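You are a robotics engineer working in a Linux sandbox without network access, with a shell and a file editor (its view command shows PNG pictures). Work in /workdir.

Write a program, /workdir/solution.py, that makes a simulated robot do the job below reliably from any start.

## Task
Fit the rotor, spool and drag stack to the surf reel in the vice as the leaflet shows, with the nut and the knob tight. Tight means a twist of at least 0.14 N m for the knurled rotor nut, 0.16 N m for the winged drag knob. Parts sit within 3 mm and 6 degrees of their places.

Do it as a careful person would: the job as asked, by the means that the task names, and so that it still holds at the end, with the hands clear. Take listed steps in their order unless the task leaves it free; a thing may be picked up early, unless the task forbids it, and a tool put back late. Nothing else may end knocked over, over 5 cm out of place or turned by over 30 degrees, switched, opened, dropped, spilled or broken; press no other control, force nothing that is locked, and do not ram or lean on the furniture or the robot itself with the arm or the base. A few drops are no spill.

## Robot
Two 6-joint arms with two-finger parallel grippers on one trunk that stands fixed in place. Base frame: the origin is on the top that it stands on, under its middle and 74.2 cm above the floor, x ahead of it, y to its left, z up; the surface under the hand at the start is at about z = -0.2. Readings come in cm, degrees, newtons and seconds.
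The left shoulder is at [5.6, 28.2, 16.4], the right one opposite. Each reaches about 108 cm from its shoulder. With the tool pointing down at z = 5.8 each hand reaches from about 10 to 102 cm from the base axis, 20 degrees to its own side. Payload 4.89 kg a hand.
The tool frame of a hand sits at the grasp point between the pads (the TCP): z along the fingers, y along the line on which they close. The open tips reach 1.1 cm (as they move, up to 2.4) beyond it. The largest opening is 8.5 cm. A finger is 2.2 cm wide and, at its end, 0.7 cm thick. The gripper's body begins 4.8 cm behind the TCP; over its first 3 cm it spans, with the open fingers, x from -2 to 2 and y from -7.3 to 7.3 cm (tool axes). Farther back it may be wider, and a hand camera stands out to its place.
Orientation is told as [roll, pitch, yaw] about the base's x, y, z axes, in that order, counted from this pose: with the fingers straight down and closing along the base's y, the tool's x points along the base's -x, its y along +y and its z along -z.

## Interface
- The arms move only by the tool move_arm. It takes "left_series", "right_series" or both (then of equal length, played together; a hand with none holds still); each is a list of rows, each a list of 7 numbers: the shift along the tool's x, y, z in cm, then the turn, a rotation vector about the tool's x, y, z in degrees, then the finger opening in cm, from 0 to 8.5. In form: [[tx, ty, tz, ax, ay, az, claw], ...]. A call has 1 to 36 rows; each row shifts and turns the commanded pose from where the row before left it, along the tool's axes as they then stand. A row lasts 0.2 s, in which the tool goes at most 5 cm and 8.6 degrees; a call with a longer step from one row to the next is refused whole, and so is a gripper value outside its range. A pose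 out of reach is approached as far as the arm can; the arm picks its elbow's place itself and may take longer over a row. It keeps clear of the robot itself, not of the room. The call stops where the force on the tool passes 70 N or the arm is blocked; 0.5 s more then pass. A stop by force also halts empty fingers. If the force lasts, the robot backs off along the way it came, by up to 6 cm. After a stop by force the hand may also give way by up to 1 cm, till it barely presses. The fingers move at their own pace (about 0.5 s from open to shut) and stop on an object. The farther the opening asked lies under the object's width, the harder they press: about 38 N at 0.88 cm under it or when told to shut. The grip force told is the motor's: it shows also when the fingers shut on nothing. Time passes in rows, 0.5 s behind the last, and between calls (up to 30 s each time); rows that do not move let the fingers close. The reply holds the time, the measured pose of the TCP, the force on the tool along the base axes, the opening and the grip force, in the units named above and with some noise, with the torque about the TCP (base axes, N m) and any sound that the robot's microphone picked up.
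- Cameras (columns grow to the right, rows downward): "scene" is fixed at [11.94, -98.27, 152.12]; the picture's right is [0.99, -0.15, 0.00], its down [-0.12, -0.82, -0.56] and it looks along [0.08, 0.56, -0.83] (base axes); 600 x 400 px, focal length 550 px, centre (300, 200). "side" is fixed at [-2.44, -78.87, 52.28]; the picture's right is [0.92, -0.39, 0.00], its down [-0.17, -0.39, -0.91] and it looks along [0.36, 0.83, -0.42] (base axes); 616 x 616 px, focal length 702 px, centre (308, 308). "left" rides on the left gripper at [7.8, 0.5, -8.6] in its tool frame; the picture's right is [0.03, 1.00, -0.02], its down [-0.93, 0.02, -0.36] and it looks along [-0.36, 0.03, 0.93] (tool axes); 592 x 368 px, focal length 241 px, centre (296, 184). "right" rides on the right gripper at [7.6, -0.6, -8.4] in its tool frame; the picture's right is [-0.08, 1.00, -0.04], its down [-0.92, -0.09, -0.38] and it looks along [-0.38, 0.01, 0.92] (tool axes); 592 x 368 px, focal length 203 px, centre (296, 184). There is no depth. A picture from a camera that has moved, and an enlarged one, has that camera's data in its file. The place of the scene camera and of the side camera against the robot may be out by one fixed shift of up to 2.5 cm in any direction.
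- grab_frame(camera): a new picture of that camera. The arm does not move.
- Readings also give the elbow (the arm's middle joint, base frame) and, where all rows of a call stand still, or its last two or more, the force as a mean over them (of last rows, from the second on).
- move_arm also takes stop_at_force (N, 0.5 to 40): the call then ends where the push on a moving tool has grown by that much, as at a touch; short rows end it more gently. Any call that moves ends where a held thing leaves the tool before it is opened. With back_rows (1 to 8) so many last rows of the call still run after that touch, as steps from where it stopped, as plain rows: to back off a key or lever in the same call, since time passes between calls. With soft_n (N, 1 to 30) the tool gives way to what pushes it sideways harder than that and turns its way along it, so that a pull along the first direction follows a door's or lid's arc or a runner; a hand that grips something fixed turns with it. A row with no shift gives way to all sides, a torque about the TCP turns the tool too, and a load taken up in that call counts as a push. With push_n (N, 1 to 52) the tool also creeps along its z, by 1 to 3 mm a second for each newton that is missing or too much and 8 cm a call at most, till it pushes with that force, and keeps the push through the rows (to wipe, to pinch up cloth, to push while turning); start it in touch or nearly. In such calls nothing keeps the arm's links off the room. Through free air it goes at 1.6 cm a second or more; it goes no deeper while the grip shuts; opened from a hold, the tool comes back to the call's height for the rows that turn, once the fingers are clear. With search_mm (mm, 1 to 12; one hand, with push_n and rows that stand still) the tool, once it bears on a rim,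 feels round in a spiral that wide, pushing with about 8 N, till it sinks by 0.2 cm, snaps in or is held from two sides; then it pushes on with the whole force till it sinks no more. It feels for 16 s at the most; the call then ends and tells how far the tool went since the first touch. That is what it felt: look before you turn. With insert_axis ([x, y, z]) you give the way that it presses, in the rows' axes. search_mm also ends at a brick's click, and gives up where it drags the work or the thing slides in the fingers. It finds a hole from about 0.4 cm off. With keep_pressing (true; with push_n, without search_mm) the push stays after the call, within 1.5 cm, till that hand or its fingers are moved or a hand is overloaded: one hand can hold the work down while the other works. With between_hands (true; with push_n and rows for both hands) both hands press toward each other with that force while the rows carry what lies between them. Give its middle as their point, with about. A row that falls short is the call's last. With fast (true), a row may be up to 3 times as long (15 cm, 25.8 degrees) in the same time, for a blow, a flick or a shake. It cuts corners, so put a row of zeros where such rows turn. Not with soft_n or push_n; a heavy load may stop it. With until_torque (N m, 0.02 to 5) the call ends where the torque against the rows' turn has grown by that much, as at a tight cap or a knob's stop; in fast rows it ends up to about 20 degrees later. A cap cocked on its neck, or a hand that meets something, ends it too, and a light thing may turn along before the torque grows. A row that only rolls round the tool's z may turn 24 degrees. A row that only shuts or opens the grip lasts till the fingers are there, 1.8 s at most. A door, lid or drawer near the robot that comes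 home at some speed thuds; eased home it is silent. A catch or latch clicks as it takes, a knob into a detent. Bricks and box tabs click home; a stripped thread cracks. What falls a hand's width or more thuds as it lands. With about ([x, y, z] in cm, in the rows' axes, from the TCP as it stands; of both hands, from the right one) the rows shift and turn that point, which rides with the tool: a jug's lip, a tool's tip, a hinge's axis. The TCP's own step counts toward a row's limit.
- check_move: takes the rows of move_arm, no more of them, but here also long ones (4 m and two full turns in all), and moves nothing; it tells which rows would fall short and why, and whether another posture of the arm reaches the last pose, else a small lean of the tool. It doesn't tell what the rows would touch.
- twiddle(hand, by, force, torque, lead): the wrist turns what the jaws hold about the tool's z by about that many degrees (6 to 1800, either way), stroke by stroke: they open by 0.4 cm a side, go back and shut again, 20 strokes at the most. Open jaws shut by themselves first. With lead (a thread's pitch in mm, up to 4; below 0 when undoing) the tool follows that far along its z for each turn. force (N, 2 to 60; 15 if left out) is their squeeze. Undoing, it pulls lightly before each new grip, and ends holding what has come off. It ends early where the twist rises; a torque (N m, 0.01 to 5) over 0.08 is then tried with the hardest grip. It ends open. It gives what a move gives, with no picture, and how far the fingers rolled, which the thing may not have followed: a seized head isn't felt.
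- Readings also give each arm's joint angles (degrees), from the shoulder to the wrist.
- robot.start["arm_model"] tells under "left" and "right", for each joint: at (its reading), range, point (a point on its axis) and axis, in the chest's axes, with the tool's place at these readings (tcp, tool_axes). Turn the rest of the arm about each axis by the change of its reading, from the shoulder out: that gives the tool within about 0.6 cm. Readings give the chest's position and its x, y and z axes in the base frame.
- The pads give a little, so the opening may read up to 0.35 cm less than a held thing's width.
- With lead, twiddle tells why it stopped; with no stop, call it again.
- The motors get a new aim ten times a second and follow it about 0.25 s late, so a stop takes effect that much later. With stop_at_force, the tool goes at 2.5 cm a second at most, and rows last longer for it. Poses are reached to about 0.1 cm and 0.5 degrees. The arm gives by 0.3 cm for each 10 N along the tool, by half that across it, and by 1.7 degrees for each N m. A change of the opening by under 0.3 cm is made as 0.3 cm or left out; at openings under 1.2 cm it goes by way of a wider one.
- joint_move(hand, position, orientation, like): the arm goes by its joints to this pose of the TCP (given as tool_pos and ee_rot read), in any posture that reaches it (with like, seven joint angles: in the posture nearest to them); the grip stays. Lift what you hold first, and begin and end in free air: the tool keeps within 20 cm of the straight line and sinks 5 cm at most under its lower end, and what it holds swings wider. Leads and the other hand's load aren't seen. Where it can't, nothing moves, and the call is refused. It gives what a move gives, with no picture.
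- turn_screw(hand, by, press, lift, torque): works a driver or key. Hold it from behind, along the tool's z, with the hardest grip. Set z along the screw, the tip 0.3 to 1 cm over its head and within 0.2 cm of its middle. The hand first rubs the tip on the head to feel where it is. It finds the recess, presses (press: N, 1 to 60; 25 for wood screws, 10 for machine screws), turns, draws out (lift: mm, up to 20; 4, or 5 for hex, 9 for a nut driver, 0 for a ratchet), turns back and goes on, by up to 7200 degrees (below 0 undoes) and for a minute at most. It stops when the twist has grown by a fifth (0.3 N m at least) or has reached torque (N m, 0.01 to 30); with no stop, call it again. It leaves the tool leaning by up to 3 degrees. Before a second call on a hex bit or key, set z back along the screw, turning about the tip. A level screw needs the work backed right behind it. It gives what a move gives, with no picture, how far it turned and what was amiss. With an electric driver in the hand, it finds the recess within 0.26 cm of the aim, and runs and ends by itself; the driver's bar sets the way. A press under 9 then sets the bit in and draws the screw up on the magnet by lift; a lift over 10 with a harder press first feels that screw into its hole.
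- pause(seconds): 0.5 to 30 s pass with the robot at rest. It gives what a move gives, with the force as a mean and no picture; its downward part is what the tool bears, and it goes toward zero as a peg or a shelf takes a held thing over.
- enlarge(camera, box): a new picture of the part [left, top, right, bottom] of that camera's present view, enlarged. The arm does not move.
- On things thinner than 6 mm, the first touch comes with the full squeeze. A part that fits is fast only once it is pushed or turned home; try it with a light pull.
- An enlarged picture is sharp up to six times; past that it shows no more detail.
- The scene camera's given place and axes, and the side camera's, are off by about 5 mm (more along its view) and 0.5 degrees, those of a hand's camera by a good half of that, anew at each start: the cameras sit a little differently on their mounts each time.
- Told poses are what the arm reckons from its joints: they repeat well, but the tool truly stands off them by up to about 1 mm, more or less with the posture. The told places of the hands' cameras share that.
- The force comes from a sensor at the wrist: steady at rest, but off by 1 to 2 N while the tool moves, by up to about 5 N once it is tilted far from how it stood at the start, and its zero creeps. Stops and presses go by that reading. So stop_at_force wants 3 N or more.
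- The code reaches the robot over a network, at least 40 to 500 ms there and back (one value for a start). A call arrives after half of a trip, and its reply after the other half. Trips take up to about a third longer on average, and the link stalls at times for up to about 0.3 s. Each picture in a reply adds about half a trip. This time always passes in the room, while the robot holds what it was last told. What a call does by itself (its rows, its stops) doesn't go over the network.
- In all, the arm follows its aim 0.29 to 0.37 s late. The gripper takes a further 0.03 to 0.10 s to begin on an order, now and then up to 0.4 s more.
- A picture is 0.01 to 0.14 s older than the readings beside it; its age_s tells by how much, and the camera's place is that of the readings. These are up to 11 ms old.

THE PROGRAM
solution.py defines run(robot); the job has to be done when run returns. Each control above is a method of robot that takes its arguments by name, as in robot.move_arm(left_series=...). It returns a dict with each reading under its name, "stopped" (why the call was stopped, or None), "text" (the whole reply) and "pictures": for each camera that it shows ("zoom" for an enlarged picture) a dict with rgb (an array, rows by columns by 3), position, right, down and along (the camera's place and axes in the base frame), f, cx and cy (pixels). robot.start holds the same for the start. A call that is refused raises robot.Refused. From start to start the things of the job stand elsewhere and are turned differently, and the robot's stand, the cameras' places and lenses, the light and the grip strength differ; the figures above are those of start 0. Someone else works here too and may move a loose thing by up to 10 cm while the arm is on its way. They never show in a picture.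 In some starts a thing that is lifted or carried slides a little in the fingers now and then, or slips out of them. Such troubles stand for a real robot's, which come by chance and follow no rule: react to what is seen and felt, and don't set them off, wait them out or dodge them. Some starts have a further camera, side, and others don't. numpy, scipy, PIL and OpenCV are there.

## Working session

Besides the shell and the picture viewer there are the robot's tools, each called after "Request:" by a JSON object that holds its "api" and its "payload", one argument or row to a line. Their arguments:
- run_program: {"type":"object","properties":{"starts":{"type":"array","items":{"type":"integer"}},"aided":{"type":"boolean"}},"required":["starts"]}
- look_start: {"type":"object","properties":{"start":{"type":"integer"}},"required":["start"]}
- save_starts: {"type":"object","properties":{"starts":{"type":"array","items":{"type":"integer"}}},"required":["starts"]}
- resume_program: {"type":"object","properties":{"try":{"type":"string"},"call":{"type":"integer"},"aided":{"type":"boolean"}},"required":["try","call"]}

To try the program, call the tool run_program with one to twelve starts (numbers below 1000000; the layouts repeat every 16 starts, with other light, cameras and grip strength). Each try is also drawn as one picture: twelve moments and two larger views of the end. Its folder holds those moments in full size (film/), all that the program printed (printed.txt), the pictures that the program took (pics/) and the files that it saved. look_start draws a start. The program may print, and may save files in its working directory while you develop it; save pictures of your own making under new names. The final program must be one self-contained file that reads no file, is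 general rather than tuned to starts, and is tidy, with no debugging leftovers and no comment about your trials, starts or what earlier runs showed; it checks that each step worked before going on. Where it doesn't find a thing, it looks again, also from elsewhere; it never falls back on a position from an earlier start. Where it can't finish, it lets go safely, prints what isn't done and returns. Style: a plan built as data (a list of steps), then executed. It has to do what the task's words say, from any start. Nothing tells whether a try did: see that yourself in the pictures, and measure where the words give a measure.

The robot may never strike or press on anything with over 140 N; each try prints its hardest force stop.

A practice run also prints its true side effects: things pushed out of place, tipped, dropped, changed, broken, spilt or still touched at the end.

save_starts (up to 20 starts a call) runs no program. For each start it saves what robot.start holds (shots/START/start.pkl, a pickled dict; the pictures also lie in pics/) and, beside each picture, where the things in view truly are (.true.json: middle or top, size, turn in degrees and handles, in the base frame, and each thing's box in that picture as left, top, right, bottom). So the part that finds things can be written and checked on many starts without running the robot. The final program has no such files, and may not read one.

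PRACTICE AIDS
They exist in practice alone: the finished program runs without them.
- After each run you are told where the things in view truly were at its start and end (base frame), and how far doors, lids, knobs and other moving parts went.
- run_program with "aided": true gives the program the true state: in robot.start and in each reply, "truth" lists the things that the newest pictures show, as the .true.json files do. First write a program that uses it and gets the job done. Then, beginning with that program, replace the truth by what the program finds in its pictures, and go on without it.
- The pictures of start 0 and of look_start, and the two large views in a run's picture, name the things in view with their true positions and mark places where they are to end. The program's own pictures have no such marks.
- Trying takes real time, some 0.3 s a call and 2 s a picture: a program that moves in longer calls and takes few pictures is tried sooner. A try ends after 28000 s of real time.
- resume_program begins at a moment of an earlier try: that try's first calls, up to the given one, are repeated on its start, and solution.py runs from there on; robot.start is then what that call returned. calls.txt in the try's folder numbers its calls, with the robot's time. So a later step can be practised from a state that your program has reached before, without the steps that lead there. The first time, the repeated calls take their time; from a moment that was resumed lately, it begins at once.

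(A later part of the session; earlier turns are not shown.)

Request:
{"api": "resume_program", "payload": {
  "try": "runs/011_start4",
  "call": 140,
  "aided": true
}}

```text
start 4: the program ran to its end; ended at 722 s after 252 calls; force stops 0; side effects: dg knob is still touched; picture: runs/013_start4/film.png
truly, at the start (base frame, cm): pinion bearing middle [25.7, -15.7, 0.9], turned 153.0 degrees; roller clutch middle [15.1, -2.7, 0.5], turned -168.0 degrees; clutch hood middle [47.2, -26.9, 0.6], turned 70.0 degrees; surf reel rotor middle [43.7, -15.7, 2.9], turned -74.0 degrees; click wheel middle [45.3, 0.2, 0.1], turned 178.0 degrees; surf reel spool middle [30.3, -33.8, 2.7], turned 97.0 degrees; carbon drag disc middle [24.0, 14.6, 1.4], turned 74.0 degrees; steel drag disc middle [24.4, 27.9, 1.4], turned 81.0 degrees; carbon drag disc middle [31.2, 21.1, 1.4], turned -91.0 degrees; bronze drag disc middle [24.2, 21.3, 1.4], turned -93.0 degrees; carbon drag disc middle [31.0, 14.3, 1.4], turned 85.0 degrees; pressure plate middle [31.4, 27.9, 1.6], turned -82.0 degrees; knurled rotor nut middle [44.8, 5.8, 0.4], turned -128.0 degrees; winged drag knob middle [21.9, 0.7, 0.9], turned 31.0 degrees; leaflet middle [59.6, 2.8, 13.0], turned -92.0 degrees; white parts board middle [24.5, 21.3, 0.7], turned -92.0 degrees
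truly, at the end (base frame, cm): surf reel rotor middle [30.4, -5.5, 11.9], turned -106.0 degrees; click wheel middle [29.7, -5.2, 12.9], turned -92.0 degrees; surf reel spool middle [29.7, -5.2, 13.3], turned 157.0 degrees; carbon drag disc middle [29.7, -5.2, 13.8], turned 78.0 degrees; steel drag disc middle [29.7, -5.2, 13.9], turned 82.0 degrees; carbon drag disc middle [29.7, -5.3, 14.4], turned -91.0 degrees; bronze drag disc middle [29.7, -5.3, 14.2], turned -93.0 degrees; carbon drag disc middle [29.7, -5.2, 14.1], turned 83.0 degrees; pressure plate middle [29.7, -5.2, 14.8], turned -79.0 degrees; knurled rotor nut middle [29.7, -5.2, 11.8], turned -68.0 degrees; winged drag knob middle [29.7, -5.2, 16.9], turned 120.0 degrees; white parts board middle [30.7, -25.5, 0.5], turned -96.0 degrees; leaflet middle [59.6, 2.8, 13.0], turned -92.0 degrees; white parts board middle [24.5, 21.3, 0.7], turned -92.0 degrees; red scrap tray middle [25.5, -45.4, 0.8], turned -106.0 degrees
hit True foot [-0.01 -0.02 -0.6 ] t 490.8 p [29.74 -5.25 17.88] F [0.7 0.  0.7] M [0.   0.09 0.03] w 3.27 30.5
[([29.7, -5.2, 13.8], [13.7, 13.9], 0, 78.0), ([31.2, 21.1, 1.4], [1.3, 1.5], 0, -91.0), ([31.0, 14.3, 1.4], [1.3, 1.5], 0, 85.0)]
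== steel drag disc [0.07 0.03 0.01] 1.1 -5.4 0.95
gripped t 514.0 p [24.48 27.92  3.48] F [0.2 0.1 0.7] M [-0.02  0.06  0.03] w 3.23 30.3
inhand d [ 1.3    0.137 -1.744] axis [-2.6  1.8] 0.63
hit True foot [ 0.02 -0.01 -0.51] t 529.9 p [29.72 -5.24 17.91] F [ 0.8 -0.2  1.1] M [0.   0.12 0.03] w 3.23 30.5
[([29.7, -5.3, 13.9], [13.9, 14.0], 0, 82.0)]
== carbon drag disc [0.04 0.01 0.06] 0.1 -21.3 0.99
gripped t 552.8 p [31.1  14.31  3.53] F [ 0.2 -0.2  0.6] M [0.   0.05 0.02] w 3.27 31.3
inhand d [-0.038 -0.04   0.063] axis [0.2 0.6] 0.93
hit True foot [ 0.01 -0.   -0.54] t 567.7 p [29.76 -5.21 17.88] F [ 0.3 -0.5  1.4] M [0.04 0.06 0.01] w 3.27 31.1
[([29.7, -5.2, 13.8], [13.7, 13.8], 0, 78.0), ([31.2, 21.1, 1.4], [1.3, 1.5], 0, -91.0), ([29.7, -5.2, 14.1], [14.0, 14.2], 0, 83.0)]
== bronze drag disc [ 0.02 -0.05  0.03] 0.5 -17.0 0.95
gripped t 590.7 p [24.26 21.28  3.5 ] F [0.1 0.1 0.5] M [-0.03  0.05  0.01] w 3.27 30.8
inhand d [-0.068 -0.006  0.083] axis [ 1.4 -0.1] 0.91
hit True foot [-0.02  0.05 -0.2 ] t 605.7 p [29.7  -5.16 18.22] F [ 0.3 -0.7 -0.6] M [0.02 0.03 0.01] w 3.27 30.9
[([29.7, -5.3, 14.2], [14.2, 14.3], 0, -93.0)]
== carbon drag disc [ 0.02 -0.02  0.07] 0.2 0.0 1.0
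gripped t 628.6 p [31.21 21.07  3.56] F [0.7 0.  1. ] M [-0.02  0.11  0.  ] w 3.27 30.6
inhand d [-0.079 -0.009  0.094] axis [ 0.5 -0. ] 0.94
hit True foot [-0.01 -0.03 -0.57] t 643.7 p [29.67 -5.27 17.87] F [ 0.3 -0.4  0.6] M [0.04 0.05 0.02] w 3.27 30.9
[([29.7, -5.2, 13.8], [13.7, 13.8], 0, 78.0), ([29.7, -5.3, 14.4], [14.3, 14.5], 0, -91.0), ([29.7, -5.2, 14.1], [14.0, 14.1], 0, 83.0)]
== pressure plate [ 0.03 -0.03  0.03] 0.4 -4.6 0.91
gripped t 667.0 p [31.42 27.88  3.58] F [ 0.5 -0.4  0.3] M [0.05 0.08 0.01] w 3.27 30.4
inhand d [ 2.011  0.212 -2.512] axis [-4.2  2. ] 0.47
hit True foot [-0.    0.03 -0.22] t 682.3 p [29.68 -5.2  18.28] F [ 0.8 -0.6  0.1] M [0.07 0.12 0.  ] w 3.27 30.7
[([29.7, -5.2, 14.8], [14.5, 15.1], 0, -79.0)]
== winged drag knob [-0.03 -0.02  0.08] 0.7 31.4 0.81
gripped t 705.9 p [21.9   0.69  3.59] F [ 0.9 -0.3  0.6] M [0.04 0.14 0.03] w 0.99 30.7
inhand d [-0.024  0.007  0.072] axis [0.9 0.4] 0.74
hit True foot [ 0.01 -0.03 -0.46] t 721.9 p [29.71 -5.22 19.63] F [ 0.7 -0.8  0.3] M [0.15 0.1  0.02] w 0.99 31.1
```

```bash
cd /workdir && ls -la && cat build.sh && wc -l src/*
```

```text
total 1220
drwxr-xr-x  7 agent agent    4096 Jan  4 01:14 .
drwxr-xr-x 22 root  root     4096 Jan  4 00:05 ..
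-rw-r--r--  1 agent agent    2227 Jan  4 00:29 base.py
-rwxr-xr-x  1 agent agent      78 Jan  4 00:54 build.sh
-rw-r--r--  1 agent agent    1816 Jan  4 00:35 cal0.py
-rw-r--r--  1 agent agent     940 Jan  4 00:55 dbg.py
-rw-r--r--  1 agent agent    1162 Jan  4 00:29 e1.py
-rw-r--r--  1 agent agent    1109 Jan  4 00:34 e2.py
-rw-r--r--  1 agent agent    1056 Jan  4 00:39 e3.py
-rw-r--r--  1 agent agent    1094 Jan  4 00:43 e4.py
-rw-r--r--  1 agent agent    1064 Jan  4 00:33 kin0.py
-rw-r--r--  1 agent agent   19782 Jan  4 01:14 lib.py
-rw-r--r--  1 agent agent 1056432 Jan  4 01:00 m.png
-rw-r--r--  1 agent agent    1394 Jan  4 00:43 meas1.py
-rw-r--r--  1 agent agent    2468 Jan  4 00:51 meas2.py
-rw-r--r--  1 agent agent    1007 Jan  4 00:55 meas3.py
-rw-r--r--  1 agent agent    1668 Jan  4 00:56 meas4.py
-rw-r--r--  1 agent agent     562 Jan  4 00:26 mont.py
-rw-r--r--  1 agent agent     820 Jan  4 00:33 ortho.py
drwxr-xr-x  2 agent agent    4096 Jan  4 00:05 pics
-rw-r--r--  1 agent agent    1355 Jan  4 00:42 prof.py
drwxr-xr-x 13 agent agent    4096 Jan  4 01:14 runs
drwxr-xr-x 38 agent agent    4096 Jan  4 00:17 shots
-rw-r--r--  1 agent agent   27656 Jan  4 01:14 solution.py
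drwxr-xr-x  2 agent agent    4096 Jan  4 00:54 src
drwxr-xr-x  3 agent agent    4096 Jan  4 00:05 start0
-rw-r--r--  1 agent agent     946 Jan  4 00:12 tab.py
-rw-r--r--  1 agent agent     320 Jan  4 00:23 tab2.py
-rw-r--r--  1 agent agent     718 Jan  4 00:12 tru.py
-rw-r--r--  1 agent agent     352 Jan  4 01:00 v1.py
-rw-r--r--  1 agent agent     926 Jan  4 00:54 x5.py
-rw-r--r--  1 agent agent    2563 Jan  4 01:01 x6.py
-rw-r--r--  1 agent agent     956 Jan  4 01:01 x7.py
-rw-r--r--  1 agent agent    1050 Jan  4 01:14 x8.py
-rw-r--r--  1 agent agent    3447 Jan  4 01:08 x_am4.py
-rw-r--r--  1 agent agent     814 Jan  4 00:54 x_common.py
#!/bin/bash
cd /workdir; cat src/*.py > lib.py; cat lib.py "$@" > solution.py
  102 src/a_geometry.py
   56 src/b_parts.py
  149 src/c_vision.py
  166 src/e_arm.py
  473 total
```

```bash
cd /workdir && cat src/a_geometry.py src/b_parts.py src/c_vision.py
```

```text
"""Assembles the surf reel in the vice in the order of its leaflet.

Lengths are in cm, angles in degrees, poses are 4 x 4 matrices in the base frame.
A part's own frame has its origin in the middle of its foot and z along its bore.
"""
import itertools
from dataclasses import dataclass, field
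from functools import cached_property

import cv2
import numpy as np
from scipy import ndimage
from scipy.optimize import least_squares
from scipy.spatial.transform import Rotation

X, Y, Z = np.eye(3)


class Trouble(Exception):
    """A step did not work out as it should."""


# ---------------------------------------------------------------- geometry

def norm(v):
    return np.linalg.norm(v, axis=-1)


def unit(v):
    return v / (np.linalg.norm(v, axis=-1, keepdims=True) + 1e-12)


def wrap(degrees, period=360):
    return (degrees + period / 2) % period - period / 2


def heading(v):
    return np.degrees(np.arctan2(v[1], v[0]))


def angle_between(a, b):
    return np.degrees(np.arctan2(norm(np.cross(a, b)), a @ b))


def level(degrees):
    """Level unit vectors with these headings."""
    a = np.radians(degrees)
    return np.stack([np.cos(a), np.sin(a), 0 * a], -1)


def shift(v):
    pose = np.eye(4)
    pose[:3, 3] = v
    return pose


def turn(rotvec):
    pose = np.eye(4)
    pose[:3, :3] = cv2.Rodrigues(np.radians(np.asarray(rotvec, float)))[0]
    return pose


def frame(x, y, z, origin):
    pose = np.eye(4)
    pose[:3] = np.stack([x, y, z, origin], 1)
    return pose


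def lean(axis):
    """The shortest turn that takes z to this axis."""
    return turn(unit(np.cross(Z, axis)) * angle_between(Z, axis))


def rotvec_of(pose):
    return Rotation.from_matrix(pose[:3, :3]).as_rotvec(degrees=True)


def place(pose):
    return pose[:3, 3]


def tilt_of(pose):
    return angle_between(Z, pose[:3, 2])


def inverse(pose):
    return np.linalg.inv(pose)


def carry(pose, points):
    return points @ pose[:3, :3].T + pose[:3, 3]


def grid(*axes):
    return np.stack(np.meshgrid(*axes, indexing="ij"), -1)


def hand_down(position, yaw=0.0):
    """The pose of a tool that points straight down."""
    return shift(position) @ turn(Z * yaw) @ np.diag([-1.0, 1, -1, 1])


# ---------------------------------------------------------------- the parts

ALL, NEAR, FAR = 0, 1, -1


@dataclass(frozen=True)
class Edge:
    """An edge of a part: points on it, their tangents, the side on which a camera sees it, its unevenness."""
    points: np.ndarray
    tangents: np.ndarray
    side: int = ALL
    rough: float = 0.0


def ring(radius, height, side=ALL, rough=0.0):
    out = level(np.arange(0, 360, 6 / radius ** 0.5))
    return Edge(out * radius + Z * height, np.cross(Z, out), side, rough)


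def curve(points, side=ALL, rough=0.0):
    return Edge(points, unit(np.gradient(points, axis=0)), side, rough)


def bail(radius):
    out = level(np.arange(-75, 76, 3))
    return curve(out * radius + np.outer(4.9 + 0.8 * out[:, 0], Z), rough=.04)


def wing_edges():
    corners = np.array([[1.85, -.47, 2.22], [1.85, .47, 2.22], [-1.85, .47, 2.22], [-1.85, -.47, 2.22]])
    return [curve(np.linspace(a, b, int(8 * norm(b - a)))[1:-1], FAR) for a, b in zip(corners, np.roll(corners, -1, 0))]


@dataclass(frozen=True, eq=False)
class Part:
    name: str
    radius: float
    height: float
    edges: tuple


DISC_EDGES = (ring(1.65, .14, FAR), ring(1.65, .01, NEAR), ring(.35, .12, NEAR))
BEARING = Part("pinion bearing", 1.1, .8, (ring(.93, .81), ring(.70, .81), ring(1.08, .8, FAR), ring(1.1, .02, NEAR)))
CLUTCH = Part("roller clutch", 1.4, 1.55, (ring(1.34, 1.2, FAR, .05), ring(1.23, 1.2, rough=.02), ring(.75, 1.54, FAR), ring(.75, 1.2, NEAR), ring(.54, 1.49, NEAR), ring(1.34, 0, NEAR, .05)))
HOOD = Part("clutch hood", 1.9, 1.85, (ring(1.9, 1.81), ring(.8, 1.8, NEAR), ring(1.9, .03, NEAR)))
ROTOR = Part("surf reel rotor", 2.7, 2.2, (ring(2.7, 2.12, FAR), ring(2.7, 0, NEAR), ring(.53, 2.05, NEAR), ring(.68, 2.2), bail(4.08), bail(4.28)))
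NUT = Part("knurled rotor nut", 1.1, 1.4, (ring(1.08, 1.4, rough=.03), ring(.65, 1.4), ring(1.08, 0, NEAR, .03)))
CLICK = Part("click wheel", 1.1, .8, (ring(1.05, .8, rough=.06), ring(.455, .8), ring(1.07, 0, NEAR, .06)))
SPOOL = Part("surf reel spool", 3.05, 4.35, (ring(2.98, 4.22), ring(1.86, 4.35), ring(3.05, 0, NEAR), ring(.31, 2.34)))
CARBON = Part("carbon drag disc", 1.65, .15, DISC_EDGES)
STEEL = Part("steel drag disc", 1.65, .15, DISC_EDGES)
BRONZE = Part("bronze drag disc", 1.65, .15, DISC_EDGES)
PLATE = Part("pressure plate", 1.65, .6, (ring(1.65, .2, FAR), ring(1.63, .02, NEAR), ring(.9, .6, NEAR), ring(.34, .54, NEAR)))
KNOB = Part("winged drag knob", 2.1, 2.3, (ring(1.81, .95), ring(1.54, .95), ring(2.1, .79, FAR), ring(2.09, .62, NEAR), *wing_edges()))


# ---------------------------------------------------------------- pictures

def lookup(image, pixels):
    """The image's values at these pixel places, nought outside it."""
    flat = pixels.reshape(-1, pixels.shape[-2], 2).astype(np.float32) - 0.5
    values = cv2.remap(image, flat, None, cv2.INTER_LINEAR)
    return values.reshape(pixels.shape[:-1] + image.shape[2:])


class Picture:
    """A picture from a hand's camera, placed with that camera's present calibration."""

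    def __init__(self, raw, camera, tool, opening):
        self.camera, self.tool, self.opening = camera, tool, opening
        self.rgb = np.asarray(raw["rgb"], np.uint8)
        self.size = np.array(self.rgb.shape[1::-1])
        self.f, self.centre = raw["f"], np.array([raw["cx"], raw["cy"]])
        self.told = frame(raw["right"], raw["down"], raw["along"], raw["position"])

    @property
    def pose(self):
        return self.told @ self.camera.correction

    def project(self, points):
        local = carry(inverse(self.pose), points)
        return self.centre + self.f * local[..., :2] / np.maximum(local[..., 2:], 0.1)

    def rays(self, pixels):
        local = np.concatenate([(pixels - self.centre) / self.f, np.ones_like(pixels[..., :1])], -1)
        return unit(local @ self.pose[:3, :3].T)

    def contains(self, pixels, border=2):
        return np.all((pixels > border) & (pixels < self.size - border), -1)

    def colours(self):
        """The picture with its colour cast taken out."""
        return self.rgb.astype(np.float32) / self.camera.cast.astype(np.float32)


def edge_field(colours, blur=1.0, faint=0.02):
    """Thin edges of a picture as (cos, sin) of twice their normal's angle, up to 1 long."""
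    smooth = cv2.GaussianBlur(np.log(colours + 20), (0, 0), blur)
    gx, gy = cv2.Sobel(smooth, -1, 1, 0) / 8, cv2.Sobel(smooth, -1, 0, 1) / 8
    double = np.dstack([(gx * gx - gy * gy).sum(2), (2 * gx * gy).sum(2)])
    strength = np.sqrt(norm(double))
    normal = np.arctan2(double[..., 1], double[..., 0]) / 2
    step = np.dstack([np.cos(normal), np.sin(normal)])
    pixels = grid(*map(np.arange, strength.shape))[..., ::-1] + 0.5
    ridge = (strength >= lookup(strength, pixels + step)) & (strength > lookup(strength, pixels - step))
    weight = ridge * strength ** 2 / (strength ** 2 + faint ** 2)
    return (unit(double) * weight[..., None]).astype(np.float32)


# ---------------------------------------------------------------- fitting a part's edges

def outline(part, pose, picture):
    """Points on the part's visible edges (its own frame), their normals in the picture, their play in pixels."""
    eye = carry(inverse(pose), place(picture.pose))
    points, tangents, rough = [], [], []
    for edge in part.edges:
        facing = (np.cross(edge.tangents, Z) * unit(eye - edge.points)).sum(1)
        seen = (edge.side == ALL) | (edge.side * facing > 0.05)
        points.append(edge.points[seen])
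        tangents.append(edge.tangents[seen])
        rough.append(np.full(seen.sum(), edge.rough))
    points, tangents, rough = map(np.concatenate, (points, tangents, rough))
    pixels = picture.project(carry(pose, points))
    along = unit(picture.project(carry(pose, points + 0.01 * tangents)) - pixels)
    play = np.hypot(0.7, np.hypot(rough, 0.012) * picture.f / norm(eye))
    return points, along[:, ::-1] * [1, -1], play


def slide_onto(part, pose, pictures, fields, scale):
    """Shifts a guessed pose to where its outline lies best on the pictures' edges."""
    middle = carry(pose, part.edges[0].points.mean(0))
    normal_matrix, pull, score = 1e-3 * np.eye(3), np.zeros(3), 0.0
    for picture, edges in zip(pictures, fields):
        points, normals, _ = outline(part, pose, picture)
        offsets = np.round((picture.project(carry(pose, points)) - picture.project(middle)) / scale).astype(int)
        half = np.abs(offsets).max()
        kernel = np.zeros((2 * half + 1, 2 * half + 1, 2), np.float32)
        double = np.c_[normals[:, 0] ** 2 - normals[:, 1] ** 2, 2 * normals[:, 0] * normals[:, 1]]
        np.add.at(kernel, (offsets[:, 1] + half, offsets[:, 0] + half), double / len(points))
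        match = sum(cv2.filter2D(edges[..., i], -1, kernel[..., i], borderType=cv2.BORDER_CONSTANT) for i in (0, 1))
        _, best, _, pixel = cv2.minMaxLoc(match)
        ray = picture.rays((np.array(pixel) + 0.5) * scale)
        across = np.eye(3) - np.outer(ray, ray)
        normal_matrix += across
        pull += across @ (place(picture.pose) - middle)
        score += best
    return score, shift(np.linalg.solve(normal_matrix, pull)) @ pose


def match_edges(part, pose, picture, reach):
    """Pairs the outline with the edges next to it. Returns a pose's misfits and the count of points tried."""
    points, normals, play = outline(part, pose, picture)
    pixels = picture.project(carry(pose, points))
    steps = np.arange(-16, 16.1, 0.5)
    lines = pixels[:, None] + normals[:, None] * steps[:, None]
    profiles = lookup(picture.colours(), np.clip(lines, 1, picture.size - 1))
    slope = norm(ndimage.gaussian_filter1d(profiles, 2.0, axis=1, order=1))
    contrast = slope / (profiles.mean(2) + 20)
    crest = (slope >= np.roll(slope, 1, 1)) & (slope > np.roll(slope, -1, 1)) & (contrast > 0.006)
    merit = crest * np.sqrt(contrast) * np.exp(-0.5 * (steps / (reach * play[:, None])) ** 2)
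    index = merit[:, 1:-1].argmax(1) + 1
    rows = np.arange(len(points))
    before, at, after = (slope[rows, index + i] for i in (-1, 0, 1))
    offset = steps[index] + 0.25 * np.clip((after - before) / (2 * at - before - after + 1e-9), -1, 1)
    found = (merit[rows, index] > 1e-3) & picture.contains(pixels)
    edges = pixels + normals * offset[:, None]

    def misfit(other):
        return (((picture.project(carry(other, points)) - edges) * normals).sum(1) / play)[found]
    return misfit, len(points)


def refine(part, pose, pictures, belief=lambda pose: []):
    """Fits the outline to the edges. Returns the pose and the share of the outline that lies on edges."""
    for reach in (5, 3, 2, 2):
        matches = [match_edges(part, pose, picture, reach) for picture in pictures]

        def misfits(x):
            moved = pose @ shift(x[:3]) @ turn(x[3:] * 20)
            return np.concatenate([misfit(moved) for misfit, _ in matches] + [belief(moved), x])
        x = least_squares(misfits, np.zeros(6), loss="cauchy", f_scale=reach / 2, max_nfev=15).x
        pose = pose @ shift(x[:3]) @ turn(x[3:] * 20)
    support = np.mean([np.sum(np.abs(misfit(pose)) < 1.5) / count for misfit, count in matches])
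    return pose, support


def locate(part, guesses, pictures, belief=lambda pose: []):
    """The pose near one of the guesses that the pictures bear out best, and its support."""
    scale = 3
    fields = []
    for picture in pictures:
        small = cv2.resize(picture.colours(), None, fx=1 / scale, fy=1 / scale, interpolation=cv2.INTER_AREA)
        fields.append(cv2.GaussianBlur(edge_field(small, faint=0.04), (0, 0), 1.2))
    slid = sorted((slide_onto(part, guess, pictures, fields, scale) for guess in guesses), key=lambda s: -s[0])
    return max((refine(part, pose, pictures, belief) for _, pose in slid[:3]), key=lambda fit: fit[1])


@dataclass
class Camera:
    """What is known of a hand's camera beyond the data that come with its pictures."""
    correction: np.ndarray = field(default_factory=lambda: np.eye(4))
    cast: np.ndarray = field(default_factory=lambda: np.ones(3))
    calibrated: bool = False
```

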